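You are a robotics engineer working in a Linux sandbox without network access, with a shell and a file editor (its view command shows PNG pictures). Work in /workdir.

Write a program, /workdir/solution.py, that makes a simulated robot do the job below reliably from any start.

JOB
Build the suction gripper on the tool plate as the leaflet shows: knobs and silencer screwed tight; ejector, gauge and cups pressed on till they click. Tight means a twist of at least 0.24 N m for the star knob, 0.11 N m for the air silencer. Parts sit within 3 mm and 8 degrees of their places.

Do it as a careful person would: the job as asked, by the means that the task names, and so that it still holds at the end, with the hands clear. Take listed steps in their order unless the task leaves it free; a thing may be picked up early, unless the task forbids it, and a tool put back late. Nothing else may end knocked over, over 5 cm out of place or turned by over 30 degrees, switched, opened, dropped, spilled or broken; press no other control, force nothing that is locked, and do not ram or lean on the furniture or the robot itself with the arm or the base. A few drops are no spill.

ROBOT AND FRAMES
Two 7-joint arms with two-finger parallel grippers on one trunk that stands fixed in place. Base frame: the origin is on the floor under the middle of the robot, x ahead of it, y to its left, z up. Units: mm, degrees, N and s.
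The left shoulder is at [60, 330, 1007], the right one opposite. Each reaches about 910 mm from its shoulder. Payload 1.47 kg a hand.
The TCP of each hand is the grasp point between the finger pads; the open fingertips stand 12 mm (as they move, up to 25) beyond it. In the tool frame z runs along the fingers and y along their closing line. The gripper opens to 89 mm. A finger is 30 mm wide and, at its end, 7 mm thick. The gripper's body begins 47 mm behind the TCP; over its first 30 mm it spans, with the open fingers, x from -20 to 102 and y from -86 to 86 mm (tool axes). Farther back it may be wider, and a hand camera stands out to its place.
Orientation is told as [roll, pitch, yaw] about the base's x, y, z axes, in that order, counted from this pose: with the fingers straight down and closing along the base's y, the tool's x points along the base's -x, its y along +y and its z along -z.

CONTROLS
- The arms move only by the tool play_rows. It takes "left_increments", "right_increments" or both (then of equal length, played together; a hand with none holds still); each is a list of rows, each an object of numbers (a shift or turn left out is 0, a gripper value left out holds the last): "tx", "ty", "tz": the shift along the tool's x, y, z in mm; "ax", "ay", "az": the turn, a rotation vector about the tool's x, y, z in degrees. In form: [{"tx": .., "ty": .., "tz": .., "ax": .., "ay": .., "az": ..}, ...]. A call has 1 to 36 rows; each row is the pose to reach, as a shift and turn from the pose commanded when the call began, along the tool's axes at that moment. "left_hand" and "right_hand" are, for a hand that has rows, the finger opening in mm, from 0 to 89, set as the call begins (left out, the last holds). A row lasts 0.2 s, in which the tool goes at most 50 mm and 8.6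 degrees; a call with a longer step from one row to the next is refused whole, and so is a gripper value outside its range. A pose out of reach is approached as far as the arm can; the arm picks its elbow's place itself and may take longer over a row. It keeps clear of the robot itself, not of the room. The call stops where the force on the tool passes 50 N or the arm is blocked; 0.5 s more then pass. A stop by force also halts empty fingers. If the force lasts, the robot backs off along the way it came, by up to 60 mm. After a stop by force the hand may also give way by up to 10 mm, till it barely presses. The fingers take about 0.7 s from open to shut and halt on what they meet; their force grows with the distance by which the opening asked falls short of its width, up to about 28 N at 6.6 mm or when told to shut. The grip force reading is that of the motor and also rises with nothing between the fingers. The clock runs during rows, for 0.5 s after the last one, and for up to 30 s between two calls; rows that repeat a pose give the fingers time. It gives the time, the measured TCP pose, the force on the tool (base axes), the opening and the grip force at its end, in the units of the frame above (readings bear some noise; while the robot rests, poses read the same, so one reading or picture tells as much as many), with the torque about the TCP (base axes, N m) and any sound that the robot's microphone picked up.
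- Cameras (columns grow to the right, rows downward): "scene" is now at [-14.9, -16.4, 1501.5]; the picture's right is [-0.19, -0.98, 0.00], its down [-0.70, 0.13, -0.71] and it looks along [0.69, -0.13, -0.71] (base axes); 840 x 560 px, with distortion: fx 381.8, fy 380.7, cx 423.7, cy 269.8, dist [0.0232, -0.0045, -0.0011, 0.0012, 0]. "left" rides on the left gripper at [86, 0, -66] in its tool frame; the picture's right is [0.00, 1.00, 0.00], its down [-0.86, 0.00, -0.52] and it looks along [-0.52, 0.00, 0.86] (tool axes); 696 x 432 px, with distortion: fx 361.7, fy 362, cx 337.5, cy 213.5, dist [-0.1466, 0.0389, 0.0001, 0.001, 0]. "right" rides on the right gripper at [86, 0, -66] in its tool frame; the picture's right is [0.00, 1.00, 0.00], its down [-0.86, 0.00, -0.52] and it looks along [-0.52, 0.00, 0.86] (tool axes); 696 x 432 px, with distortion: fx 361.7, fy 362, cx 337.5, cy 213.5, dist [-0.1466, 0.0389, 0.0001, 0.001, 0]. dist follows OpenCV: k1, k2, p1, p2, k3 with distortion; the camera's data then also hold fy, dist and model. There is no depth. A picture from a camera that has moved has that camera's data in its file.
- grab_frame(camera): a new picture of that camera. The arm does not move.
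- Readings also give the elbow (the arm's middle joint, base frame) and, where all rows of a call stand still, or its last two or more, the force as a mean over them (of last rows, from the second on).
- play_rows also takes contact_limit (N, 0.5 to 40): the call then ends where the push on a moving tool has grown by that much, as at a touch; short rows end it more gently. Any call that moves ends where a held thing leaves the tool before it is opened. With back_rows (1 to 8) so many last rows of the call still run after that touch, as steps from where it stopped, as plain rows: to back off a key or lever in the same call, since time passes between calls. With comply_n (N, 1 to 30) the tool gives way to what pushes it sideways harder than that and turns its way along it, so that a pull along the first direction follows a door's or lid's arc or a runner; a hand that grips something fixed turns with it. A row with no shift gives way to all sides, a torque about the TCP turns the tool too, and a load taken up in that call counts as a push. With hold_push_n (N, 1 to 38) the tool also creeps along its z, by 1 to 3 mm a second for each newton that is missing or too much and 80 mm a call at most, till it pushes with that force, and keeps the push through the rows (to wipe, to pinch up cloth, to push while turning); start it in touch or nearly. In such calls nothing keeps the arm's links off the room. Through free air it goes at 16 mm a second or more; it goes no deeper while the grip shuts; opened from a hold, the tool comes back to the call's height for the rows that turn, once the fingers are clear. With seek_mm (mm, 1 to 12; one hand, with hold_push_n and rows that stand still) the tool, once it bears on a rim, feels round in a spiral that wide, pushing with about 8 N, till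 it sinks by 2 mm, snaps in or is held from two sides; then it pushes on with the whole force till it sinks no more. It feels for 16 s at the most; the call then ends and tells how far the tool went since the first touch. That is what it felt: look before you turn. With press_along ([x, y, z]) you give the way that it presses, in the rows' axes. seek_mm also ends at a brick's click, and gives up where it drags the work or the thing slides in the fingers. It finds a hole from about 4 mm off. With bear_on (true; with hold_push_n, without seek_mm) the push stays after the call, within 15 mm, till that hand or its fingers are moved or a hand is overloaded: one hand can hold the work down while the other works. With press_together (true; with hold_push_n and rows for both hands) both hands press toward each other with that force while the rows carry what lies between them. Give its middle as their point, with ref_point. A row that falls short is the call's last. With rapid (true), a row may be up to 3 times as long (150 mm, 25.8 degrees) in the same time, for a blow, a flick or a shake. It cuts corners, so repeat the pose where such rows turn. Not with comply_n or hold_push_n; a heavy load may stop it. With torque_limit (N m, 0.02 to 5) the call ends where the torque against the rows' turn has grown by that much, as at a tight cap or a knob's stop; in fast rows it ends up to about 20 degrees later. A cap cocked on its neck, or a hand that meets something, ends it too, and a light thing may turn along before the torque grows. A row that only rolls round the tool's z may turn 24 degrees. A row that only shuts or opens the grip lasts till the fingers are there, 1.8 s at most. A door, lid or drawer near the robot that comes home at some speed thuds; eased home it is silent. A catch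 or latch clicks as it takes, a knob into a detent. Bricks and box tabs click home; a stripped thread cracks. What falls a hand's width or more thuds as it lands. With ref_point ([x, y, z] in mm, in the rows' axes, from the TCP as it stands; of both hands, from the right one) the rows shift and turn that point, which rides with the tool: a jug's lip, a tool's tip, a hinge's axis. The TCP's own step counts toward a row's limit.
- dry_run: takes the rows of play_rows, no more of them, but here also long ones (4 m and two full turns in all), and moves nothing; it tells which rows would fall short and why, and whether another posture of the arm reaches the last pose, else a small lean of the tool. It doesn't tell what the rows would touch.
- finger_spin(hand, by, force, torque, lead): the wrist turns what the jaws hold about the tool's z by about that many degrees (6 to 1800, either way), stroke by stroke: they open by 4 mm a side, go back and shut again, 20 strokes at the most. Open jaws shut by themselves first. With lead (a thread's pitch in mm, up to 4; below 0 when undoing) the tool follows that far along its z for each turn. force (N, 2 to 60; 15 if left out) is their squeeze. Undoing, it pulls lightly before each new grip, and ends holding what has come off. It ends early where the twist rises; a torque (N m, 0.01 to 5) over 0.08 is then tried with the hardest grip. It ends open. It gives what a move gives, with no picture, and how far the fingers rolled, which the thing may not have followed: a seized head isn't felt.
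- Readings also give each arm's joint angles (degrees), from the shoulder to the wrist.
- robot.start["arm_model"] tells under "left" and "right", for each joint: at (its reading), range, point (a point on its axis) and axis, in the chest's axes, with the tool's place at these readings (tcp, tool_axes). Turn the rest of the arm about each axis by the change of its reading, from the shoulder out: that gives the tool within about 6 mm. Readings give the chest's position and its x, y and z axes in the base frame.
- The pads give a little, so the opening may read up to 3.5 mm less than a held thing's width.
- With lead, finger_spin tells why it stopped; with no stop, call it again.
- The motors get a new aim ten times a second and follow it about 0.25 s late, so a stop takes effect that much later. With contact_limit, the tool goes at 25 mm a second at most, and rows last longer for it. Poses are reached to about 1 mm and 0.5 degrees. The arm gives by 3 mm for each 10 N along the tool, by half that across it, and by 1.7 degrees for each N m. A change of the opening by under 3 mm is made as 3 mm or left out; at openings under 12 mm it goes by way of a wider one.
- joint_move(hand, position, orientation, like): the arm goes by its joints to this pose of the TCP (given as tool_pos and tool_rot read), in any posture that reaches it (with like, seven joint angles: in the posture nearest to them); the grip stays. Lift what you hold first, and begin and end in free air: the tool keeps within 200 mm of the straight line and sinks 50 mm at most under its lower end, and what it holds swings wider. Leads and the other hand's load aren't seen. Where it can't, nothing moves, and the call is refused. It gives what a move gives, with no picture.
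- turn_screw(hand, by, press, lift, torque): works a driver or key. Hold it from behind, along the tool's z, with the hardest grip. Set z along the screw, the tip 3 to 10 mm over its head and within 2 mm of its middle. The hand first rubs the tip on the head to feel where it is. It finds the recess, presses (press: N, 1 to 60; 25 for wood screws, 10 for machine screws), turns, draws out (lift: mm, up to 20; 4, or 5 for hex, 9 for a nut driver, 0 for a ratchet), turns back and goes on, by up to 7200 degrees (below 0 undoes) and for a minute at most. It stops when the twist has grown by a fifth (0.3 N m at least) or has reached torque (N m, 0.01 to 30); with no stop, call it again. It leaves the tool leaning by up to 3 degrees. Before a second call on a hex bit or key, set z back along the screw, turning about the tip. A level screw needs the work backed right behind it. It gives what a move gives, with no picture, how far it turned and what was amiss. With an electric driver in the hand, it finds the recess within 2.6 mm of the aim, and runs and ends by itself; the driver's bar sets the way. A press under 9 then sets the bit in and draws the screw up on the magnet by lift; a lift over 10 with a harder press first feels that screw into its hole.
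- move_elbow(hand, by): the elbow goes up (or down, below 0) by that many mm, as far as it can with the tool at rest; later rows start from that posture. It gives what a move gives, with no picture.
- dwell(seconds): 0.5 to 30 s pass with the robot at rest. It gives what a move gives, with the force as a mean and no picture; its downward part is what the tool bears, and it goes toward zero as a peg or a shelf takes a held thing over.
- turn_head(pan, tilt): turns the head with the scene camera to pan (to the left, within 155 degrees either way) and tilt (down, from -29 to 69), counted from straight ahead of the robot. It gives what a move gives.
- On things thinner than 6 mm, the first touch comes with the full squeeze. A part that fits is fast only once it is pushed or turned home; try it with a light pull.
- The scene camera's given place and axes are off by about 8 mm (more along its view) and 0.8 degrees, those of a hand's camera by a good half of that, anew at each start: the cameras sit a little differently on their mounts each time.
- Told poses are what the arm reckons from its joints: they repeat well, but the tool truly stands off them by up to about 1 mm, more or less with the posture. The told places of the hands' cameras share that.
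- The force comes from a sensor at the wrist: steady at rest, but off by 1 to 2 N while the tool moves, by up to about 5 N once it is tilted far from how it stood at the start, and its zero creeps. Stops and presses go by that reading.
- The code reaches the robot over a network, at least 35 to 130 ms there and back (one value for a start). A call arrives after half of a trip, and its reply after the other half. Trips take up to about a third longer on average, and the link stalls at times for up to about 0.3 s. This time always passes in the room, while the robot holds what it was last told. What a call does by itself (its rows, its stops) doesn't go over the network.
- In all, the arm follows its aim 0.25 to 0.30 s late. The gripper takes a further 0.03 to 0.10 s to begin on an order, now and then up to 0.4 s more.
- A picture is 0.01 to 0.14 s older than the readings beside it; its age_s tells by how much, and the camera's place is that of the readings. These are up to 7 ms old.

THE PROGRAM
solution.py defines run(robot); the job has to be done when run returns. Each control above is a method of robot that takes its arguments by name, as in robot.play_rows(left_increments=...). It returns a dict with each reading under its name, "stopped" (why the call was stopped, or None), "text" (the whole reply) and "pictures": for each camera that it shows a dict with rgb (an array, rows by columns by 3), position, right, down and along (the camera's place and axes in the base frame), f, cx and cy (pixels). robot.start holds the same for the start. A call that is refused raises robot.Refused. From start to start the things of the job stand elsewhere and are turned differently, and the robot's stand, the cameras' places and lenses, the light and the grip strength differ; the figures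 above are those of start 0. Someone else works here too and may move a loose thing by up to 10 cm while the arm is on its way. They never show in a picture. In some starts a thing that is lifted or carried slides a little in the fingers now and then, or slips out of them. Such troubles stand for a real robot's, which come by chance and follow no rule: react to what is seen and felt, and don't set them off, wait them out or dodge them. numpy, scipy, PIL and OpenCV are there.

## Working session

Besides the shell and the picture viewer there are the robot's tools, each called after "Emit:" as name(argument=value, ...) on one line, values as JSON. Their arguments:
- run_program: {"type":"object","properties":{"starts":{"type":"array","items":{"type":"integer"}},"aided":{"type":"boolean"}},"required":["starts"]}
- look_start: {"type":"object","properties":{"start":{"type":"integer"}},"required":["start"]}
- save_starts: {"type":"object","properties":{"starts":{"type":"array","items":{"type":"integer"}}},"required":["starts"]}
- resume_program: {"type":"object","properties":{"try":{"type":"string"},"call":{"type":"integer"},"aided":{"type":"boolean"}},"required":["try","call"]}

Start 0 reads:
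t: 0.0
left_tool_pos: [431.7, 165.9, 1019.9]
left_tool_rot: [0.0, 0.0, 0.0]
left_ft_force: [0.0, 0.0, 0.0]
left_wrist_torque: [0.0, 0.0, 0.0]
left_finger_gap: 88.9
left_grip_force: 0.0
left_joint angles: [39.4, -14.2, -14.1, 122.6, -3.6, 71.3, -153.1]
left_elbow: [51.1, 354.0, 1304.2]
right_tool_pos: [324.0, -631.2, 1101.2]
right_tool_rot: [0.0, 0.0, 0.0]
right_ft_force: [0.0, 0.0, 0.0]
right_wrist_torque: [0.0, 0.0, 0.0]
right_finger_gap: 88.9
right_grip_force: 0.1
right_joint angles: [-9.5, -18.1, -32.5, 110.1, -9.6, 85.4, 140.1]
right_elbow: [7.0, -350.1, 1299.0]
chest position: [0.1, -0.2, 1007.1]
chest axes: [[1.0, 0.0, 0.0], [0.0, 1.0, 0.0], [0.0, 0.0, 1.0]]
head pan, tilt: [-10.7, 45.1]
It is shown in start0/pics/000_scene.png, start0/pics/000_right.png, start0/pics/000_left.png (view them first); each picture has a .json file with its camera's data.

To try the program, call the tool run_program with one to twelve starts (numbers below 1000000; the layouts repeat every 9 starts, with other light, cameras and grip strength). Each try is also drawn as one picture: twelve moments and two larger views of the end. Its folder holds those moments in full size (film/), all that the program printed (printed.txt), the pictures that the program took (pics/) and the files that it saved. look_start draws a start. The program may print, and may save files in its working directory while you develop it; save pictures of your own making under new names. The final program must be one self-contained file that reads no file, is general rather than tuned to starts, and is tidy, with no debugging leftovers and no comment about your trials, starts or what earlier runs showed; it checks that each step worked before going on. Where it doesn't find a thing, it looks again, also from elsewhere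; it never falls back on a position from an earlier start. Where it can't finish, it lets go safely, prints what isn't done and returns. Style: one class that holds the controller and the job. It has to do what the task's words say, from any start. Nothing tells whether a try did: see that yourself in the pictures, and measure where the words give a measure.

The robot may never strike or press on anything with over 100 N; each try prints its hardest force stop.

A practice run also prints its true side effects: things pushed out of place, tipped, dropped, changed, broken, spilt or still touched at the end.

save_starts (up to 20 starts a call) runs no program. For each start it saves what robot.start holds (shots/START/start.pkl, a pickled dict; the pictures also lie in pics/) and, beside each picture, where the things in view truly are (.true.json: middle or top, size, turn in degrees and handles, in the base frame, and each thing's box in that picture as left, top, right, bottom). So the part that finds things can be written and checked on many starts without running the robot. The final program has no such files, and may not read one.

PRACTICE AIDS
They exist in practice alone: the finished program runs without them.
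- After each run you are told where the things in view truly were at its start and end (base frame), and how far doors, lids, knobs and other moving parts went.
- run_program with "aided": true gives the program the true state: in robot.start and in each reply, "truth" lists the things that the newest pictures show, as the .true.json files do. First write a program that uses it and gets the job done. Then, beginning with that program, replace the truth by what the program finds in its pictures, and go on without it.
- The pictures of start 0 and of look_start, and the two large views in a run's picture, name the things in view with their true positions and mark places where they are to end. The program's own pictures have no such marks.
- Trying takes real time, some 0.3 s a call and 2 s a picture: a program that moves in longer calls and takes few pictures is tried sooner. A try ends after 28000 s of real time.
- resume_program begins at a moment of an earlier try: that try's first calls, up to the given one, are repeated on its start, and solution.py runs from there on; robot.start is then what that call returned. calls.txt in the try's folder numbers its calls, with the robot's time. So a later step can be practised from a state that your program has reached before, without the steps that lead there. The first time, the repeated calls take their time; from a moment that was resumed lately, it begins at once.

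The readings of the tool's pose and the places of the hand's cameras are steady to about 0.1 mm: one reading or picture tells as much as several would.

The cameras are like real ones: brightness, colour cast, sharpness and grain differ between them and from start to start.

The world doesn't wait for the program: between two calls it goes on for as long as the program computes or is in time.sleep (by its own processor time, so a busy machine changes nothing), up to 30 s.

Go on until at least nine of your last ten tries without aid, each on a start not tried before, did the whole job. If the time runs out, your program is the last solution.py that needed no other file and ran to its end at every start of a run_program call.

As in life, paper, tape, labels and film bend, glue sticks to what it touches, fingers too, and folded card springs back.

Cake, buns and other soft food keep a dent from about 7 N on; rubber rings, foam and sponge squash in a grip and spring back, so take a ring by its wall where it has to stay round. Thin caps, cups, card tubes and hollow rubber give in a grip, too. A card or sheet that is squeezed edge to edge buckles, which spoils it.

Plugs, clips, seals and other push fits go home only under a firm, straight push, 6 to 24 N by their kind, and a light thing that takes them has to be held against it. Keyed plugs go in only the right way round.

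```bash
cd /workdir; ls -laR . | head -50; cat start0/pics/*.json
```

```text
.:
total 16
drwxr-xr-x  4 agent agent 4096 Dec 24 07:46 .
drwxr-xr-x 22 root  root  4096 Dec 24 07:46 ..
drwxr-xr-x  2 agent agent 4096 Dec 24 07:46 pics
drwxr-xr-x  3 agent agent 4096 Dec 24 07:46 start0

./pics:
total 8
drwxr-xr-x 2 agent agent 4096 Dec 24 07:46 .
drwxr-xr-x 4 agent agent 4096 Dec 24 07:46 ..

./start0:
total 12
drwxr-xr-x 3 agent agent 4096 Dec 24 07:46 .
drwxr-xr-x 4 agent agent 4096 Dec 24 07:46 ..
drwxr-xr-x 2 agent agent 4096 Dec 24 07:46 pics

./start0/pics:
total 1412
drwxr-xr-x 2 agent agent   4096 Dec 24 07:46 .
drwxr-xr-x 3 agent agent   4096 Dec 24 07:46 ..
-rw-r--r-- 1 agent agent    270 Jan  1  1970 000_left.json
-rw-r--r-- 1 agent agent 370364 Jan  1  1970 000_left.png
-rw-r--r-- 1 agent agent    271 Jan  1  1970 000_right.json
-rw-r--r-- 1 agent agent 414026 Jan  1  1970 000_right.png
-rw-r--r-- 1 agent agent    276 Jan  1  1970 000_scene.json
-rw-r--r-- 1 agent agent 632971 Jan  1  1970 000_scene.png
{"position": [343.9, 165.6, 1087.0], "right": [0.0012, 1.0, 0.0015], "down": [0.8553, -0.0018, 0.5182], "along": [0.5182, 0.0007, -0.8553], "f": 361.7, "cx": 337.5, "cy": 213.5, "fy": 362.0, "dist": [-0.1466, 0.0389, 0.0001, 0.001, 0], "model": "radial", "age_s": 0.049}{"position": [238.1, -632.1, 1167.8], "right": [0.0017, 1.0, 0.0014], "down": [0.8549, -0.0022, 0.5188], "along": [0.5188, 0.0002, -0.8549], "f": 361.7, "cx": 337.5, "cy": 213.5, "fy": 362.0, "dist": [-0.1466, 0.0389, 0.0001, 0.001, 0], "model": "radial", "age_s": 0.051}{"position": [-14.9, -16.4, 1501.5], "right": [-0.1854, -0.9827, 0.0], "down": [-0.6961, 0.1313, -0.7058], "along": [0.6936, -0.1309, -0.7084], "f": 381.8, "cx": 423.7, "cy": 269.8, "fy": 380.7, "dist": [0.0232, -0.0045, -0.0011, 0.0012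, 0], "model": "radial", "age_s": 0.049}
```

View /workdir/start0/pics/000_scene.png

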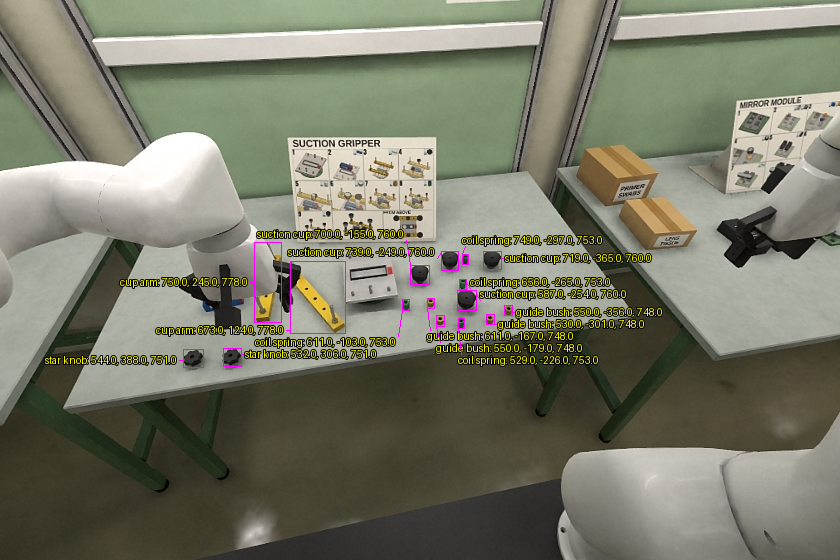

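View /workdir/start0/pics/000_right.png

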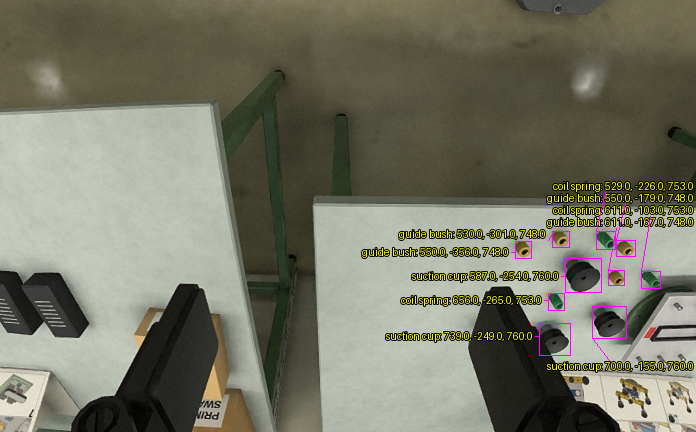

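View /workdir/start0/pics/000_left.png

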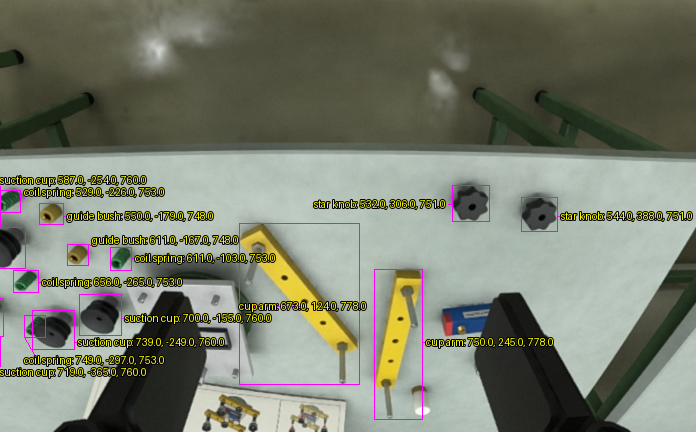

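Emit:
save_starts(starts=[0,1,2,3,4,5,6,7,8])

```text
shots/0: start.pkl, pics/000_scene.true.json, pics/000_right.true.json, pics/000_left.true.json
shots/1: start.pkl, pics/000_scene.true.json, pics/000_right.true.json, pics/000_left.true.json
shots/2: start.pkl, pics/000_scene.true.json, pics/000_right.true.json, pics/000_left.true.json
shots/3: start.pkl, pics/000_scene.true.json, pics/000_right.true.json, pics/000_left.true.json
shots/4: start.pkl, pics/000_scene.true.json, pics/000_right.true.json, pics/000_left.true.json
shots/5: start.pkl, pics/000_scene.true.json, pics/000_right.true.json, pics/000_left.true.json
shots/6: start.pkl, pics/000_scene.true.json, pics/000_right.true.json, pics/000_left.true.json
shots/7: start.pkl, pics/000_scene.true.json, pics/000_right.true.json, pics/000_left.true.json
shots/8: start.pkl, pics/000_scene.true.json, pics/000_right.true.json, pics/000_left.true.json
```

```bash
cd /workdir; nproc; free -g; python3 -c "
import sys,numpy,scipy,cv2,PIL;print(sys.version,numpy.__version__,scipy.__version__,cv2.__version__,PIL.__version__)"; pip list 2>/dev/null
```

```text
2
               total        used        free      shared  buff/cache   available
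Mem:               3           0           3           0           0           3
Swap:              0           0           0
3.13.15 (main, Aug  5 2026, 12:25:43) [GCC 15.3.0] 2.3.5 1.16.1 4.12.0 12.3.0
```

```bash
cd /workdir; ls -R shots/0; cat shots/0/pics/*.true.json; python3 -c "
import pickle,pprint
s=pickle.load(open('shots/0/start.pkl','rb'))
for k,v in s.items():
    if k=='pictures':
        for c,p in v.items(): print(c,{a:(b if a!='rgb' else b.shape) for a,b in p.items()})
    else: print(k,':',v)
"
```

```text
shots/0:
pics
start.pkl

shots/0/pics:
000_left.json
000_left.png
000_left.true.json
000_right.json
000_right.png
000_right.true.json
000_scene.json
000_scene.png
000_scene.true.json
{"time_s": 0.0, "things": [{"name": "cup arm", "centre": [673.0, 124.0, 778.0], "size": [230.0, 30.0, 75.0], "yaw": 30.0, "tilt": 0, "foot_top_z": [740.0, 815.0], "box": [239, 223, 359, 384]}, {"name": "guide bush", "centre": [611.0, -167.0, 748.0], "size": [19.0, 19.0, 16.0], "yaw": 86.0, "tilt": 0, "foot_top_z": [740.0, 756.0], "box": [67, 244, 88, 265]}, {"name": "coil spring", "centre": [611.0, -103.0, 753.0], "size": [17.0, 17.0, 26.0], "yaw": 106.0, "tilt": 0, "foot_top_z": [740.0, 766.0], "box": [110, 247, 131, 270]}, {"name": "guide bush", "centre": [550.0, -179.0, 748.0], "size": [19.0, 19.0, 16.0], "yaw": 103.0, "tilt": 0, "foot_top_z": [740.0, 756.0], "box": [39, 203, 63, 224]}, {"name": "coil spring", "centre": [529.0, -226.0, 753.0], "size": [17.0, 17.0, 26.0], "yaw": 95.0, "tilt": 0, "foot_top_z": [740.0, 766.0], "box": [-7, 190, 20, 212]}, {"name": "cup arm", "centre": [750.0, 245.0, 778.0], "size": [230.0, 30.0, 75.0], "yaw": -3.0, "tilt": 0, "foot_top_z": [740.0, 815.0], "box": [374, 269, 422, 419]}, {"name": "guide bush", "centre": [530.0, -301.0, 748.0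], "size": [19.0, 19.0, 16.0], "yaw": 67.0, "tilt": 0, "foot_top_z": [740.0, 756.0]}, {"name": "coil spring", "centre": [656.0, -265.0, 753.0], "size": [17.0, 17.0, 26.0], "yaw": 64.0, "tilt": 0, "foot_top_z": [740.0, 766.0], "box": [13, 270, 38, 292]}, {"name": "guide bush", "centre": [550.0, -356.0, 748.0], "size": [19.0, 19.0, 16.0], "yaw": 119.0, "tilt": 0, "foot_top_z": [740.0, 756.0]}, {"name": "coil spring", "centre": [749.0, -297.0, 753.0], "size": [17.0, 17.0, 26.0], "yaw": 79.0, "tilt": 0, "foot_top_z": [740.0, 766.0], "box": [24, 315, 45, 337]}, {"name": "star knob", "centre": [532.0, 306.0, 751.0], "size": [35.0, 35.0, 22.0], "yaw": 61.0, "tilt": 0, "foot_top_z": [740.0, 762.0], "box": [452, 185, 489, 221]}, {"name": "suction cup", "centre": [739.0, -249.0, 760.0], "size": [45.0, 45.0, 40.0], "yaw": 88.0, "tilt": 0, "foot_top_z": [740.0, 780.0], "box": [32, 310, 74, 349]}, {"name": "suction cup", "centre": [587.0, -254.0, 760.0], "size": [45.0, 45.0, 40.0], "yaw": 85.0, "tilt": 0, "foot_top_z": [740.0, 780.0], "box": [-25, 227, 25, 268]}, {"name": "star knob", "centre": [544.0, 388.0, 751.0], "size": [35.0, 35.0, 22.0], "yaw": 120.0, "tilt": 0, "foot_top_z": [740.0, 762.0], "box": [521, 197, 557, 231]}, {"name": "suction cup", "centre": [700.0, -155.0, 760.0], "size": [45.0, 45.0, 40.0], "yaw": 113.0, "tilt": 0, "foot_top_z": [740.0, 780.0], "box": [79, 294, 121, 335]}, {"name": "suction cup", "centre": [719.0, -365.0, 760.0], "size": [45.0, 45.0, 40.0], "yaw": 117.0, "tilt": 0, "foot_top_z": [740.0, 780.0], "box": [-24, 298, 3, 336]}]}{"time_s": 0.0, "things": [{"name": "cup arm", "centre": [673.0, 124.0, 778.0], "size": [230.0, 30.0, 75.0], "yaw": 30.0, "tilt": 0, "foot_top_z": [740.0, 815.0]}, {"name": "guide bush", "centre": [611.0, -167.0, 748.0], "size":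 [19.0, 19.0, 16.0], "yaw": 86.0, "tilt": 0, "foot_top_z": [740.0, 756.0], "box": [608, 270, 624, 285]}, {"name": "coil spring", "centre": [611.0, -103.0, 753.0], "size": [17.0, 17.0, 26.0], "yaw": 106.0, "tilt": 0, "foot_top_z": [740.0, 766.0], "box": [641, 271, 660, 288]}, {"name": "guide bush", "centre": [550.0, -179.0, 748.0], "size": [19.0, 19.0, 16.0], "yaw": 103.0, "tilt": 0, "foot_top_z": [740.0, 756.0], "box": [616, 240, 635, 256]}, {"name": "coil spring", "centre": [529.0, -226.0, 753.0], "size": [17.0, 17.0, 26.0], "yaw": 95.0, "tilt": 0, "foot_top_z": [740.0, 766.0], "box": [596, 231, 615, 249]}, {"name": "cup arm", "centre": [750.0, 245.0, 778.0], "size": [230.0, 30.0, 75.0], "yaw": -3.0, "tilt": 0, "foot_top_z": [740.0, 815.0]}, {"name": "guide bush", "centre": [530.0, -301.0, 748.0], "size": [19.0, 19.0, 16.0], "yaw": 67.0, "tilt": 0, "foot_top_z": [740.0, 756.0], "box": [552, 231, 569, 247]}, {"name": "coil spring", "centre": [656.0, -265.0, 753.0], "size": [17.0, 17.0, 26.0], "yaw": 64.0, "tilt": 0, "foot_top_z": [740.0, 766.0], "box": [548, 293, 564, 310]}, {"name": "guide bush", "centre": [550.0, -356.0, 748.0], "size": [19.0, 19.0, 16.0], "yaw": 119.0, "tilt": 0, "foot_top_z": [740.0, 756.0], "box": [515, 241, 531, 258]}, {"name": "coil spring", "centre": [749.0, -297.0, 753.0], "size": [17.0, 17.0, 26.0], "yaw": 79.0, "tilt": 0, "foot_top_z": [740.0, 766.0]}, {"name": "star knob", "centre": [532.0, 306.0, 751.0], "size": [35.0, 35.0, 22.0], "yaw": 61.0, "tilt": 0, "foot_top_z": [740.0, 762.0]}, {"name": "suction cup", "centre": [739.0, -249.0, 760.0], "size": [45.0, 45.0, 40.0], "yaw": 88.0, "tilt": 0, "foot_top_z": [740.0, 780.0], "box": [539, 323, 570, 355]}, {"name": "suction cup", "centre": [587.0, -254.0, 760.0], "size": [45.0, 45.0, 40.0], "yaw":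 85.0, "tilt": 0, "foot_top_z": [740.0, 780.0], "box": [565, 258, 601, 292]}, {"name": "star knob", "centre": [544.0, 388.0, 751.0], "size": [35.0, 35.0, 22.0], "yaw": 120.0, "tilt": 0, "foot_top_z": [740.0, 762.0]}, {"name": "suction cup", "centre": [700.0, -155.0, 760.0], "size": [45.0, 45.0, 40.0], "yaw": 113.0, "tilt": 0, "foot_top_z": [740.0, 780.0], "box": [592, 306, 626, 338]}, {"name": "suction cup", "centre": [719.0, -365.0, 760.0], "size": [45.0, 45.0, 40.0], "yaw": 117.0, "tilt": 0, "foot_top_z": [740.0, 780.0]}]}{"time_s": 0.0, "things": [{"name": "cup arm", "centre": [673.0, 124.0, 778.0], "size": [230.0, 30.0, 75.0], "yaw": 30.0, "tilt": 0, "foot_top_z": [740.0, 815.0], "box": [290, 261, 345, 333]}, {"name": "guide bush", "centre": [611.0, -167.0, 748.0], "size": [19.0, 19.0, 16.0], "yaw": 86.0, "tilt": 0, "foot_top_z": [740.0, 756.0], "box": [427, 298, 434, 308]}, {"name": "coil spring", "centre": [611.0, -103.0, 753.0], "size": [17.0, 17.0, 26.0], "yaw": 106.0, "tilt": 0, "foot_top_z": [740.0, 766.0], "box": [402, 299, 409, 310]}, {"name": "guide bush", "centre": [550.0, -179.0, 748.0], "size": [19.0, 19.0, 16.0], "yaw": 103.0, "tilt": 0, "foot_top_z": [740.0, 756.0], "box": [436, 315, 444, 326]}, {"name": "coil spring", "centre": [529.0, -226.0, 753.0], "size": [17.0, 17.0, 26.0], "yaw": 95.0, "tilt": 0, "foot_top_z": [740.0, 766.0], "box": [458, 318, 464, 328]}, {"name": "cup arm", "centre": [750.0, 245.0, 778.0], "size": [230.0, 30.0, 75.0], "yaw": -3.0, "tilt": 0, "foot_top_z": [740.0, 815.0], "box": [254, 242, 281, 322]}, {"name": "guide bush", "centre": [530.0, -301.0, 748.0], "size": [19.0, 19.0, 16.0], "yaw": 67.0, "tilt": 0, "foot_top_z": [740.0, 756.0], "box": [486, 314, 494, 324]}, {"name": "coil spring", "centre": [656.0, -265.0, 753.0], "size":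 [17.0, 17.0, 26.0], "yaw": 64.0, "tilt": 0, "foot_top_z": [740.0, 766.0], "box": [459, 279, 466, 289]}, {"name": "guide bush", "centre": [550.0, -356.0, 748.0], "size": [19.0, 19.0, 16.0], "yaw": 119.0, "tilt": 0, "foot_top_z": [740.0, 756.0], "box": [504, 305, 512, 315]}, {"name": "coil spring", "centre": [749.0, -297.0, 753.0], "size": [17.0, 17.0, 26.0], "yaw": 79.0, "tilt": 0, "foot_top_z": [740.0, 766.0], "box": [462, 254, 468, 264]}, {"name": "star knob", "centre": [532.0, 306.0, 751.0], "size": [35.0, 35.0, 22.0], "yaw": 61.0, "tilt": 0, "foot_top_z": [740.0, 762.0], "box": [223, 348, 241, 366]}, {"name": "suction cup", "centre": [739.0, -249.0, 760.0], "size": [45.0, 45.0, 40.0], "yaw": 88.0, "tilt": 0, "foot_top_z": [740.0, 780.0], "box": [441, 251, 458, 270]}, {"name": "suction cup", "centre": [587.0, -254.0, 760.0], "size": [45.0, 45.0, 40.0], "yaw": 85.0, "tilt": 0, "foot_top_z": [740.0, 780.0], "box": [457, 290, 476, 310]}, {"name": "star knob", "centre": [544.0, 388.0, 751.0], "size": [35.0, 35.0, 22.0], "yaw": 120.0, "tilt": 0, "foot_top_z": [740.0, 762.0], "box": [183, 349, 203, 367]}, {"name": "suction cup", "centre": [700.0, -155.0, 760.0], "size": [45.0, 45.0, 40.0], "yaw": 113.0, "tilt": 0, "foot_top_z": [740.0, 780.0], "box": [410, 265, 429, 284]}, {"name": "suction cup", "centre": [719.0, -365.0, 760.0], "size": [45.0, 45.0, 40.0], "yaw": 117.0, "tilt": 0, "foot_top_z": [740.0, 780.0], "box": [483, 251, 501, 269]}]}stopped : None
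text : t: 0.0
left_tool_pos: [431.7, 165.9, 1019.9]
left_tool_rot: [0.0, 0.0, 0.0]
left_ft_force: [0.0, 0.0, 0.0]
left_wrist_torque: [0.0, 0.0, 0.0]
left_finger_gap: 88.9
left_grip_force: 0.0
left_joint angles: [39.4, -14.2, -14.1, 122.6, -3.6, 71.3, -153.1]
left_elbow: [51.1, 354.0, 1304.2]
right_tool_pos: [324.0, -631.2, 1101.2]
right_tool_rot: [0.0, 0.0, 0.0]
right_ft_force: [0.0, 0.0, 0.0]
right_wrist_torque: [0.0, 0.0, 0.0]
right_finger_gap: 88.9
right_grip_force: 0.1
right_joint angles: [-9.5, -18.1, -32.5, 110.1, -9.6, 85.4, 140.1]
right_elbow: [7.0, -350.1, 1299.0]
chest position: [0.1, -0.2, 1007.1]
chest axes: [[1.0, 0.0, 0.0], [0.0, 1.0, 0.0], [0.0, 0.0, 1.0]]
head pan, tilt: [-10.7, 45.1]
t : 0.0
left_tool_pos : [431.7, 165.9, 1019.9]
left_tool_rot : [0.0, 0.0, 0.0]
left_ft_force : [0.0, 0.0, 0.0]
left_wrist_torque : [0.0, 0.0, 0.0]
left_finger_gap : 88.9
left_grip_force : 0.0
left_joint angles : [39.4, -14.2, -14.1, 122.6, -3.6, 71.3, -153.1]
left_elbow : [51.1, 354.0, 1304.2]
right_tool_pos : [324.0, -631.2, 1101.2]
right_tool_rot : [0.0, 0.0, 0.0]
right_ft_force : [0.0, 0.0, 0.0]
right_wrist_torque : [0.0, 0.0, 0.0]
right_finger_gap : 88.9
right_grip_force : 0.1
right_joint angles : [-9.5, -18.1, -32.5, 110.1, -9.6, 85.4, 140.1]
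right_elbow : [7.0, -350.1, 1299.0]
chest position : [0.1, -0.2, 1007.1]
chest axes : [[1.0, 0.0, 0.0], [0.0, 1.0, 0.0], [0.0, 0.0, 1.0]]
head pan, tilt : [-10.7, 45.1]
scene {'position': array([ -14.9,  -16.4, 1501.5]), 'right': array([-0.1854, -0.9827,  0.    ]), 'down': array([-0.6961,  0.1313, -0.7058]), 'along': array([ 0.6936, -0.1309, -0.7084]), 'f': 381.8, 'cx': 423.7, 'cy': 269.8, 'fy': 380.7, 'dist': array([ 0.0232, -0.0045, -0.0011,  0.0012,  0.    ]), 'model': 'radial', 'age_s': 0.049, 'rgb': (560, 840, 3)}
right {'position': array([ 238.1, -632.1, 1167.8]), 'right': array([0.0017, 1.    , 0.0014]), 'down': array([ 0.8549, -0.0022,  0.5188]), 'along': array([ 5.188e-01,  2.000e-04, -8.549e-01]), 'f': 361.7, 'cx': 337.5, 'cy': 213.5, 'fy': 362.0, 'dist': array([-1.466e-01,  3.890e-02,  1.000e-04,  1.000e-03,  0.000e+00]), 'model': 'radial', 'age_s': 0.051, 'rgb': (432, 696, 3)}
left {'position': array([ 343.9,  165.6, 1087. ]), 'right': array([0.0012, 1.    , 0.0015]), 'down': array([ 0.8553, -0.0018,  0.5182]), 'along': array([ 5.182e-01,  7.000e-04, -8.553e-01]), 'f': 361.7, 'cx': 337.5, 'cy': 213.5, 'fy': 362.0, 'dist': array([-1.466e-01,  3.890e-02,  1.000e-04,  1.000e-03,  0.000e+00]), 'model': 'radial', 'age_s': 0.049, 'rgb': (432, 696, 3)}
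arm_model : {'left': {'at': [39.42, -14.21, -14.06, 122.56, -3.61, 71.31, -153.07], 'range': [[-175.0, 175.0], [-116.0, 118.0], [-175.0, 175.0], [-3.0, 181.0], [-175.0, 175.0], [-95.0, 178.0], [-175.0, 175.0]], 'point': [[60.0, 330.0, 0.0], [60.0, 330.0, 0.0], [4.5, 375.7, 284.0], [50.7, 354.2, 296.5], [364.2, 200.3, 259.8], [364.2, 200.3, 259.8], [431.9, 165.9, 162.8]], 'axis': [[0.0, 0.0, -1.0], [0.635, 0.7725, 0.0], [0.1896, -0.1558, -0.9694], [0.4342, 0.8989, -0.0596], [-0.8443, 0.4291, 0.321], [0.4531, 0.8915, 0.0], [0.0005, -0.0003, 1.0]], 'slides': [False, False, False, False, False, False, False], 'tcp': [431.8, 165.9, 13.0], 'tool_axes': [[-1.0, 0.0002, 0.0005], [0.0002, 1.0, 0.0003], [-0.0005, 0.0003, -1.0]]}, 'right': {'at': [-9.49, -18.08, -32.47, 110.07, -9.6, 85.39, 140.15], 'range': [[-175.0, 175.0], [-116.0, 118.0], [-175.0, 175.0], [-3.0, 181.0], [-175.0, 175.0], [-95.0, 178.0], [-175.0, 175.0]], 'point': [[60.0, -330.0, 0.0], [60.0, -330.0, 0.0], [-29.7, -315.0, 278.5], [7.2, -349.7, 292.3], [265.5, -582.5, 341.0], [265.5, -582.5, 341.0], [323.9, -631.3, 244.0]], 'axis': [[0.0, 0.0, 1.0], [0.165, 0.9863, 0.0], [-0.3061, 0.0512, 0.9506], [0.6425, 0.7479, 0.1666], [0.7649, -0.6392, -0.0802], [0.6413, 0.7673, 0.0004], [0.0004, 0.0002, -1.0]], 'slides': [False, False, False, False, False, False, False], 'tcp': [324.0, -631.2, 94.2], 'tool_axes': [[-1.0, 0.0006, -0.0004], [0.0006, 1.0, 0.0002], [0.0004, 0.0002, -1.0]]}}
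```

```bash
cd /workdir; python3 -c "
from PIL import Image
ims=[Image.open(f'shots/{i}/pics/000_scene.png').crop((100,100,740,440)) for i in range(9)]
W=Image.new('RGB',(640*3,340*3))
for i,im in enumerate(ims): W.paste(im,((i%3)*640,(i//3)*340))
W.save('pics/all_scene.png')
Image.open('shots/0/pics/000_scene.png').crop((270,125,530,345)).resize((1300,1100),Image.LANCZOS).save('pics/leaf0.png')
"
for i in 0 1 2 3 4 5 6 7 8; do python3 -c "
import json,pickle
s=pickle.load(open('shots/$i/start.pkl','rb'))
print('---',$i,s['left_tool_pos'],s['left_tool_rot'],s['right_tool_pos'],s['right_tool_rot'],s['head pan, tilt'],s['chest position'], s['left_joint angles'], s['right_joint angles'])
T={}
for c in ['scene','left','right']:
  for t in json.load(open('shots/$i/pics/000_%s.true.json'%c))['things']:
    T[(t['name'],tuple(t['centre']))]=t
for k in sorted(T): t=T[k]; print(t['name'],t['centre'],t['size'],t['yaw'],t['tilt'],{a:b for a,b in t.items() if a not in ('name','centre','size','yaw','tilt','box')})
"; done
```

```text
--- 0 [431.7, 165.9, 1019.9] [0.0, 0.0, 0.0] [324.0, -631.2, 1101.2] [0.0, 0.0, 0.0] [-10.7, 45.1] [0.1, -0.2, 1007.1] [39.4, -14.2, -14.1, 122.6, -3.6, 71.3, -153.1] [-9.5, -18.1, -32.5, 110.1, -9.6, 85.4, 140.1]
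coil spring [529.0, -226.0, 753.0] [17.0, 17.0, 26.0] 95.0 0 {'foot_top_z': [740.0, 766.0]}
coil spring [611.0, -103.0, 753.0] [17.0, 17.0, 26.0] 106.0 0 {'foot_top_z': [740.0, 766.0]}
coil spring [656.0, -265.0, 753.0] [17.0, 17.0, 26.0] 64.0 0 {'foot_top_z': [740.0, 766.0]}
coil spring [749.0, -297.0, 753.0] [17.0, 17.0, 26.0] 79.0 0 {'foot_top_z': [740.0, 766.0]}
cup arm [673.0, 124.0, 778.0] [230.0, 30.0, 75.0] 30.0 0 {'foot_top_z': [740.0, 815.0]}
cup arm [750.0, 245.0, 778.0] [230.0, 30.0, 75.0] -3.0 0 {'foot_top_z': [740.0, 815.0]}
guide bush [530.0, -301.0, 748.0] [19.0, 19.0, 16.0] 67.0 0 {'foot_top_z': [740.0, 756.0]}
guide bush [550.0, -356.0, 748.0] [19.0, 19.0, 16.0] 119.0 0 {'foot_top_z': [740.0, 756.0]}
guide bush [550.0, -179.0, 748.0] [19.0, 19.0, 16.0] 103.0 0 {'foot_top_z': [740.0, 756.0]}
guide bush [611.0, -167.0, 748.0] [19.0, 19.0, 16.0] 86.0 0 {'foot_top_z': [740.0, 756.0]}
star knob [532.0, 306.0, 751.0] [35.0, 35.0, 22.0] 61.0 0 {'foot_top_z': [740.0, 762.0]}
star knob [544.0, 388.0, 751.0] [35.0, 35.0, 22.0] 120.0 0 {'foot_top_z': [740.0, 762.0]}
suction cup [587.0, -254.0, 760.0] [45.0, 45.0, 40.0] 85.0 0 {'foot_top_z': [740.0, 780.0]}
suction cup [700.0, -155.0, 760.0] [45.0, 45.0, 40.0] 113.0 0 {'foot_top_z': [740.0, 780.0]}
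suction cup [719.0, -365.0, 760.0] [45.0, 45.0, 40.0] 117.0 0 {'foot_top_z': [740.0, 780.0]}
suction cup [739.0, -249.0, 760.0] [45.0, 45.0, 40.0] 88.0 0 {'foot_top_z': [740.0, 780.0]}
--- 1 [442.7, 136.3, 1064.4] [-0.1, -0.1, 0.0] [390.3, -248.1, 1078.8] [0.0, 0.0, 0.1] [-2.9, 48.3] [-0.1, -0.2, 1007.2] [65.7, -12.3, -34.7, 111.5, -7.1, 78.6, -147.0] [75.4, -41.2, -42.0, 122.5, -26.1, 90.4, -139.0]
coil spring [582.0, -286.0, 753.0] [17.0, 17.0, 26.0] 59.0 0 {'foot_top_z': [740.0, 766.0]}
coil spring [629.0, -289.0, 753.0] [17.0, 17.0, 26.0] 124.0 0 {'foot_top_z': [740.0, 766.0]}
coil spring [638.0, -204.0, 753.0] [17.0, 17.0, 26.0] 57.0 0 {'foot_top_z': [740.0, 766.0]}
coil spring [649.0, -334.0, 753.0] [17.0, 17.0, 26.0] 53.0 0 {'foot_top_z': [740.0, 766.0]}
cup arm [674.0, 128.0, 778.0] [230.0, 30.0, 75.0] -29.0 0 {'foot_top_z': [740.0, 815.0]}
cup arm [791.0, 247.0, 778.0] [230.0, 30.0, 75.0] -3.0 0 {'foot_top_z': [740.0, 815.0]}
guide bush [525.0, -154.0, 748.0] [19.0, 19.0, 16.0] 55.0 0 {'foot_top_z': [740.0, 756.0]}
guide bush [555.0, -216.0, 748.0] [19.0, 19.0, 16.0] 66.0 0 {'foot_top_z': [740.0, 756.0]}
guide bush [638.0, -148.0, 748.0] [19.0, 19.0, 16.0] 60.0 0 {'foot_top_z': [740.0, 756.0]}
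guide bush [673.0, -405.0, 748.0] [19.0, 19.0, 16.0] 111.0 0 {'foot_top_z': [740.0, 756.0]}
star knob [568.0, 319.0, 751.0] [35.0, 35.0, 22.0] 109.0 0 {'foot_top_z': [740.0, 762.0]}
star knob [578.0, 243.0, 751.0] [35.0, 35.0, 22.0] 89.0 0 {'foot_top_z': [740.0, 762.0]}
suction cup [717.0, -162.0, 760.0] [45.0, 45.0, 40.0] 63.0 0 {'foot_top_z': [740.0, 780.0]}
suction cup [734.0, -355.0, 760.0] [45.0, 45.0, 40.0] 100.0 0 {'foot_top_z': [740.0, 780.0]}
suction cup [735.0, -250.0, 760.0] [45.0, 45.0, 40.0] 101.0 0 {'foot_top_z': [740.0, 780.0]}
suction cup [800.0, -220.0, 760.0] [45.0, 45.0, 40.0] 90.0 0 {'foot_top_z': [740.0, 780.0]}
--- 2 [381.6, 88.7, 1113.9] [0.0, -0.1, 0.1] [413.9, -206.5, 1052.9] [0.0, 0.0, 0.0] [3.3, 48.5] [-0.1, -0.0, 1007.1] [49.0, -14.5, -10.2, 107.6, -2.6, 86.5, -140.7] [79.9, -33.0, -46.7, 121.9, -23.6, 82.8, -138.6]
coil spring [522.0, -304.0, 753.0] [17.0, 17.0, 26.0] 69.0 0 {'foot_top_z': [740.0, 766.0]}
coil spring [623.0, -261.0, 753.0] [17.0, 17.0, 26.0] 111.0 0 {'foot_top_z': [740.0, 766.0]}
coil spring [693.0, -228.0, 753.0] [17.0, 17.0, 26.0] 82.0 0 {'foot_top_z': [740.0, 766.0]}
coil spring [753.0, -376.0, 753.0] [17.0, 17.0, 26.0] 102.0 0 {'foot_top_z': [740.0, 766.0]}
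cup arm [666.0, 237.0, 778.0] [230.0, 30.0, 75.0] 2.0 0 {'foot_top_z': [740.0, 815.0]}
cup arm [671.0, 156.0, 778.0] [230.0, 30.0, 75.0] 14.0 0 {'foot_top_z': [740.0, 815.0]}
guide bush [527.0, -222.0, 748.0] [19.0, 19.0, 16.0] 58.0 0 {'foot_top_z': [740.0, 756.0]}
guide bush [571.0, -281.0, 748.0] [19.0, 19.0, 16.0] 111.0 0 {'foot_top_z': [740.0, 756.0]}
guide bush [578.0, -388.0, 748.0] [19.0, 19.0, 16.0] 58.0 0 {'foot_top_z': [740.0, 756.0]}
guide bush [694.0, -169.0, 748.0] [19.0, 19.0, 16.0] 74.0 0 {'foot_top_z': [740.0, 756.0]}
star knob [542.0, 355.0, 751.0] [35.0, 35.0, 22.0] 79.0 0 {'foot_top_z': [740.0, 762.0]}
star knob [626.0, 320.0, 751.0] [35.0, 35.0, 22.0] 74.0 0 {'foot_top_z': [740.0, 762.0]}
suction cup [591.0, -127.0, 760.0] [45.0, 45.0, 40.0] 127.0 0 {'foot_top_z': [740.0, 780.0]}
suction cup [730.0, -290.0, 760.0] [45.0, 45.0, 40.0] 100.0 0 {'foot_top_z': [740.0, 780.0]}
suction cup [780.0, -210.0, 760.0] [45.0, 45.0, 40.0] 112.0 0 {'foot_top_z': [740.0, 780.0]}
suction cup [824.0, -325.0, 760.0] [45.0, 45.0, 40.0] 72.0 0 {'foot_top_z': [740.0, 780.0]}
--- 3 [441.4, 139.2, 1036.4] [0.0, 0.0, 0.1] [381.4, -262.0, 1115.1] [-0.1, 0.0, 0.0] [0.9, 47.8] [0.0, -0.2, 1006.9] [41.5, -10.5, -13.7, 116.4, -2.5, 73.8, -151.2] [74.7, -42.1, -39.4, 117.4, -25.4, 96.9, -139.9]
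coil spring [519.0, -382.0, 753.0] [17.0, 17.0, 26.0] 54.0 0 {'foot_top_z': [740.0, 766.0]}
coil spring [532.0, -236.0, 753.0] [17.0, 17.0, 26.0] 113.0 0 {'foot_top_z': [740.0, 766.0]}
coil spring [564.0, -301.0, 753.0] [17.0, 17.0, 26.0] 117.0 0 {'foot_top_z': [740.0, 766.0]}
coil spring [676.0, -184.0, 753.0] [17.0, 17.0, 26.0] 75.0 0 {'foot_top_z': [740.0, 766.0]}
cup arm [702.0, 125.0, 778.0] [230.0, 30.0, 75.0] 12.0 0 {'foot_top_z': [740.0, 815.0]}
cup arm [736.0, 249.0, 778.0] [230.0, 30.0, 75.0] 9.0 0 {'foot_top_z': [740.0, 815.0]}
guide bush [513.0, -282.0, 748.0] [19.0, 19.0, 16.0] 71.0 0 {'foot_top_z': [740.0, 756.0]}
guide bush [535.0, -188.0, 748.0] [19.0, 19.0, 16.0] 98.0 0 {'foot_top_z': [740.0, 756.0]}
guide bush [588.0, -189.0, 748.0] [19.0, 19.0, 16.0] 64.0 0 {'foot_top_z': [740.0, 756.0]}
guide bush [678.0, -453.0, 748.0] [19.0, 19.0, 16.0] 68.0 0 {'foot_top_z': [740.0, 756.0]}
star knob [544.0, 235.0, 751.0] [35.0, 35.0, 22.0] 56.0 0 {'foot_top_z': [740.0, 762.0]}
star knob [564.0, 421.0, 751.0] [35.0, 35.0, 22.0] 114.0 0 {'foot_top_z': [740.0, 762.0]}
suction cup [704.0, -334.0, 760.0] [45.0, 45.0, 40.0] 87.0 0 {'foot_top_z': [740.0, 780.0]}
suction cup [735.0, -236.0, 760.0] [45.0, 45.0, 40.0] 92.0 0 {'foot_top_z': [740.0, 780.0]}
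suction cup [738.0, -155.0, 760.0] [45.0, 45.0, 40.0] 64.0 0 {'foot_top_z': [740.0, 780.0]}
suction cup [787.0, -345.0, 760.0] [45.0, 45.0, 40.0] 97.0 0 {'foot_top_z': [740.0, 780.0]}
--- 4 [459.1, 657.7, 1111.1] [0.1, -0.1, 0.2] [411.3, -211.8, 1041.3] [-0.1, 0.0, 0.1] [5.8, 42.7] [-0.0, 0.1, 1007.1] [-25.9, 8.9, -15.2, 82.9, 2.3, 88.5, 139.1] [79.4, -34.5, -46.9, 124.4, -24.8, 81.5, -138.2]
coil spring [555.0, -143.0, 753.0] [17.0, 17.0, 26.0] 67.0 0 {'foot_top_z': [740.0, 766.0]}
coil spring [599.0, -352.0, 753.0] [17.0, 17.0, 26.0] 65.0 0 {'foot_top_z': [740.0, 766.0]}
coil spring [621.0, -211.0, 753.0] [17.0, 17.0, 26.0] 121.0 0 {'foot_top_z': [740.0, 766.0]}
coil spring [648.0, -318.0, 753.0] [17.0, 17.0, 26.0] 74.0 0 {'foot_top_z': [740.0, 766.0]}
cup arm [732.0, 144.0, 778.0] [230.0, 30.0, 75.0] -4.0 0 {'foot_top_z': [740.0, 815.0]}
cup arm [828.0, 246.0, 778.0] [230.0, 30.0, 75.0] 5.0 0 {'foot_top_z': [740.0, 815.0]}
guide bush [512.0, -328.0, 748.0] [19.0, 19.0, 16.0] 95.0 0 {'foot_top_z': [740.0, 756.0]}
guide bush [593.0, -146.0, 748.0] [19.0, 19.0, 16.0] 100.0 0 {'foot_top_z': [740.0, 756.0]}
guide bush [597.0, -285.0, 748.0] [19.0, 19.0, 16.0] 106.0 0 {'foot_top_z': [740.0, 756.0]}
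guide bush [625.0, -95.0, 748.0] [19.0, 19.0, 16.0] 120.0 0 {'foot_top_z': [740.0, 756.0]}
star knob [521.0, 332.0, 751.0] [35.0, 35.0, 22.0] 87.0 0 {'foot_top_z': [740.0, 762.0]}
star knob [594.0, 269.0, 751.0] [35.0, 35.0, 22.0] 121.0 0 {'foot_top_z': [740.0, 762.0]}
suction cup [697.0, -255.0, 760.0] [45.0, 45.0, 40.0] 80.0 0 {'foot_top_z': [740.0, 780.0]}
suction cup [698.0, -154.0, 760.0] [45.0, 45.0, 40.0] 94.0 0 {'foot_top_z': [740.0, 780.0]}
suction cup [740.0, -358.0, 760.0] [45.0, 45.0, 40.0] 77.0 0 {'foot_top_z': [740.0, 780.0]}
suction cup [786.0, -200.0, 760.0] [45.0, 45.0, 40.0] 91.0 0 {'foot_top_z': [740.0, 780.0]}
--- 5 [376.9, 106.8, 1087.1] [0.0, 0.0, 0.1] [399.3, -234.2, 1095.5] [0.0, -0.1, 0.0] [3.0, 48.1] [0.1, 0.1, 1006.9] [51.3, -18.1, -13.4, 115.1, -4.2, 82.6, -140.9] [77.4, -37.6, -42.5, 118.0, -24.3, 91.3, -139.3]
coil spring [563.0, -114.0, 753.0] [17.0, 17.0, 26.0] 82.0 0 {'foot_top_z': [740.0, 766.0]}
coil spring [629.0, -267.0, 753.0] [17.0, 17.0, 26.0] 100.0 0 {'foot_top_z': [740.0, 766.0]}
coil spring [631.0, -429.0, 753.0] [17.0, 17.0, 26.0] 93.0 0 {'foot_top_z': [740.0, 766.0]}
coil spring [743.0, -263.0, 753.0] [17.0, 17.0, 26.0] 54.0 0 {'foot_top_z': [740.0, 766.0]}
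cup arm [674.0, 141.0, 778.0] [230.0, 30.0, 75.0] 17.0 0 {'foot_top_z': [740.0, 815.0]}
cup arm [681.0, 245.0, 778.0] [230.0, 30.0, 75.0] -4.0 0 {'foot_top_z': [740.0, 815.0]}
guide bush [530.0, -284.0, 748.0] [19.0, 19.0, 16.0] 58.0 0 {'foot_top_z': [740.0, 756.0]}
guide bush [571.0, -378.0, 748.0] [19.0, 19.0, 16.0] 96.0 0 {'foot_top_z': [740.0, 756.0]}
guide bush [573.0, -273.0, 748.0] [19.0, 19.0, 16.0] 56.0 0 {'foot_top_z': [740.0, 756.0]}
guide bush [585.0, -191.0, 748.0] [19.0, 19.0, 16.0] 103.0 0 {'foot_top_z': [740.0, 756.0]}
star knob [544.0, 335.0, 751.0] [35.0, 35.0, 22.0] 95.0 0 {'foot_top_z': [740.0, 762.0]}
star knob [576.0, 396.0, 751.0] [35.0, 35.0, 22.0] 74.0 0 {'foot_top_z': [740.0, 762.0]}
suction cup [690.0, -347.0, 760.0] [45.0, 45.0, 40.0] 93.0 0 {'foot_top_z': [740.0, 780.0]}
suction cup [712.0, -161.0, 760.0] [45.0, 45.0, 40.0] 108.0 0 {'foot_top_z': [740.0, 780.0]}
suction cup [765.0, -359.0, 760.0] [45.0, 45.0, 40.0] 61.0 0 {'foot_top_z': [740.0, 780.0]}
suction cup [817.0, -121.0, 760.0] [45.0, 45.0, 40.0] 107.0 0 {'foot_top_z': [740.0, 780.0]}
--- 6 [465.6, 649.3, 1111.2] [0.0, 0.0, 0.0] [329.2, -626.7, 1084.3] [-0.1, 0.0, 0.1] [-9.4, 54.4] [-0.1, 0.1, 1006.9] [-24.9, 8.9, -15.0, 82.7, 2.3, 88.6, 140.2] [-29.6, -15.8, -15.5, 113.4, -4.3, 81.9, 136.0]
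coil spring [531.0, -65.0, 753.0] [17.0, 17.0, 26.0] 50.0 0 {'foot_top_z': [740.0, 766.0]}
coil spring [549.0, -166.0, 753.0] [17.0, 17.0, 26.0] 88.0 0 {'foot_top_z': [740.0, 766.0]}
coil spring [555.0, -278.0, 753.0] [17.0, 17.0, 26.0] 118.0 0 {'foot_top_z': [740.0, 766.0]}
coil spring [702.0, -203.0, 753.0] [17.0, 17.0, 26.0] 84.0 0 {'foot_top_z': [740.0, 766.0]}
cup arm [638.0, 132.0, 778.0] [230.0, 30.0, 75.0] -10.0 0 {'foot_top_z': [740.0, 815.0]}
cup arm [731.0, 219.0, 778.0] [230.0, 30.0, 75.0] 1.0 0 {'foot_top_z': [740.0, 815.0]}
guide bush [539.0, -372.0, 748.0] [19.0, 19.0, 16.0] 72.0 0 {'foot_top_z': [740.0, 756.0]}
guide bush [584.0, -204.0, 748.0] [19.0, 19.0, 16.0] 116.0 0 {'foot_top_z': [740.0, 756.0]}
guide bush [599.0, -76.0, 748.0] [19.0, 19.0, 16.0] 63.0 0 {'foot_top_z': [740.0, 756.0]}
guide bush [653.0, -142.0, 748.0] [19.0, 19.0, 16.0] 79.0 0 {'foot_top_z': [740.0, 756.0]}
star knob [533.0, 296.0, 751.0] [35.0, 35.0, 22.0] 118.0 0 {'foot_top_z': [740.0, 762.0]}
star knob [716.0, 285.0, 751.0] [35.0, 35.0, 22.0] 77.0 0 {'foot_top_z': [740.0, 762.0]}
suction cup [701.0, -258.0, 760.0] [45.0, 45.0, 40.0] 90.0 0 {'foot_top_z': [740.0, 780.0]}
suction cup [715.0, -147.0, 760.0] [45.0, 45.0, 40.0] 103.0 0 {'foot_top_z': [740.0, 780.0]}
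suction cup [743.0, -343.0, 760.0] [45.0, 45.0, 40.0] 70.0 0 {'foot_top_z': [740.0, 780.0]}
suction cup [804.0, -239.0, 760.0] [45.0, 45.0, 40.0] 107.0 0 {'foot_top_z': [740.0, 780.0]}
--- 7 [480.3, 116.3, 1016.0] [0.1, 0.0, 0.0] [403.3, -226.6, 1049.2] [0.0, 0.0, 0.0] [5.3, 48.7] [-0.0, 0.1, 1006.9] [20.5, -1.1, 6.4, 110.1, 0.0, 71.1, -153.0] [77.2, -37.2, -45.1, 124.9, -25.6, 83.9, -138.5]
coil spring [568.0, -310.0, 753.0] [17.0, 17.0, 26.0] 59.0 0 {'foot_top_z': [740.0, 766.0]}
coil spring [575.0, -205.0, 753.0] [17.0, 17.0, 26.0] 118.0 0 {'foot_top_z': [740.0, 766.0]}
coil spring [602.0, -255.0, 753.0] [17.0, 17.0, 26.0] 76.0 0 {'foot_top_z': [740.0, 766.0]}
coil spring [725.0, -136.0, 753.0] [17.0, 17.0, 26.0] 92.0 0 {'foot_top_z': [740.0, 766.0]}
cup arm [696.0, 241.0, 778.0] [230.0, 30.0, 75.0] 2.0 0 {'foot_top_z': [740.0, 815.0]}
cup arm [719.0, 122.0, 778.0] [230.0, 30.0, 75.0] 18.0 0 {'foot_top_z': [740.0, 815.0]}
guide bush [525.0, -281.0, 748.0] [19.0, 19.0, 16.0] 100.0 0 {'foot_top_z': [740.0, 756.0]}
guide bush [561.0, -352.0, 748.0] [19.0, 19.0, 16.0] 80.0 0 {'foot_top_z': [740.0, 756.0]}
guide bush [570.0, -157.0, 748.0] [19.0, 19.0, 16.0] 74.0 0 {'foot_top_z': [740.0, 756.0]}
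guide bush [638.0, -168.0, 748.0] [19.0, 19.0, 16.0] 74.0 0 {'foot_top_z': [740.0, 756.0]}
star knob [584.0, 390.0, 751.0] [35.0, 35.0, 22.0] 106.0 0 {'foot_top_z': [740.0, 762.0]}
star knob [598.0, 329.0, 751.0] [35.0, 35.0, 22.0] 74.0 0 {'foot_top_z': [740.0, 762.0]}
suction cup [687.0, -273.0, 760.0] [45.0, 45.0, 40.0] 80.0 0 {'foot_top_z': [740.0, 780.0]}
suction cup [701.0, -368.0, 760.0] [45.0, 45.0, 40.0] 116.0 0 {'foot_top_z': [740.0, 780.0]}
suction cup [705.0, -203.0, 760.0] [45.0, 45.0, 40.0] 91.0 0 {'foot_top_z': [740.0, 780.0]}
suction cup [773.0, -221.0, 760.0] [45.0, 45.0, 40.0] 92.0 0 {'foot_top_z': [740.0, 780.0]}
--- 8 [450.7, 104.1, 1051.6] [-0.1, -0.1, 0.1] [481.8, -240.0, 1007.6] [0.0, 0.0, 0.0] [2.7, 48.9] [0.0, 0.0, 1007.1] [27.8, -5.5, 2.1, 109.2, 0.2, 76.3, -150.1] [101.7, -42.9, -69.2, 116.7, -39.8, 83.5, -135.4]
coil spring [522.0, -223.0, 753.0] [17.0, 17.0, 26.0] 57.0 0 {'foot_top_z': [740.0, 766.0]}
coil spring [564.0, -337.0, 753.0] [17.0, 17.0, 26.0] 75.0 0 {'foot_top_z': [740.0, 766.0]}
coil spring [643.0, -145.0, 753.0] [17.0, 17.0, 26.0] 80.0 0 {'foot_top_z': [740.0, 766.0]}
coil spring [648.0, -326.0, 753.0] [17.0, 17.0, 26.0] 86.0 0 {'foot_top_z': [740.0, 766.0]}
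cup arm [686.0, 136.0, 778.0] [230.0, 30.0, 75.0] 16.0 0 {'foot_top_z': [740.0, 815.0]}
cup arm [701.0, 243.0, 778.0] [230.0, 30.0, 75.0] 2.0 0 {'foot_top_z': [740.0, 815.0]}
guide bush [520.0, -269.0, 748.0] [19.0, 19.0, 16.0] 82.0 0 {'foot_top_z': [740.0, 756.0]}
guide bush [543.0, -136.0, 748.0] [19.0, 19.0, 16.0] 80.0 0 {'foot_top_z': [740.0, 756.0]}
guide bush [558.0, -273.0, 748.0] [19.0, 19.0, 16.0] 108.0 0 {'foot_top_z': [740.0, 756.0]}
guide bush [686.0, -364.0, 748.0] [19.0, 19.0, 16.0] 101.0 0 {'foot_top_z': [740.0, 756.0]}
star knob [525.0, 259.0, 751.0] [35.0, 35.0, 22.0] 69.0 0 {'foot_top_z': [740.0, 762.0]}
star knob [580.0, 396.0, 751.0] [35.0, 35.0, 22.0] 84.0 0 {'foot_top_z': [740.0, 762.0]}
suction cup [584.0, -196.0, 760.0] [45.0, 45.0, 40.0] 78.0 0 {'foot_top_z': [740.0, 780.0]}
suction cup [690.0, -251.0, 760.0] [45.0, 45.0, 40.0] 108.0 0 {'foot_top_z': [740.0, 780.0]}
suction cup [744.0, -144.0, 760.0] [45.0, 45.0, 40.0] 82.0 0 {'foot_top_z': [740.0, 780.0]}
suction cup [785.0, -309.0, 760.0] [45.0, 45.0, 40.0] 56.0 0 {'foot_top_z': [740.0, 780.0]}
```

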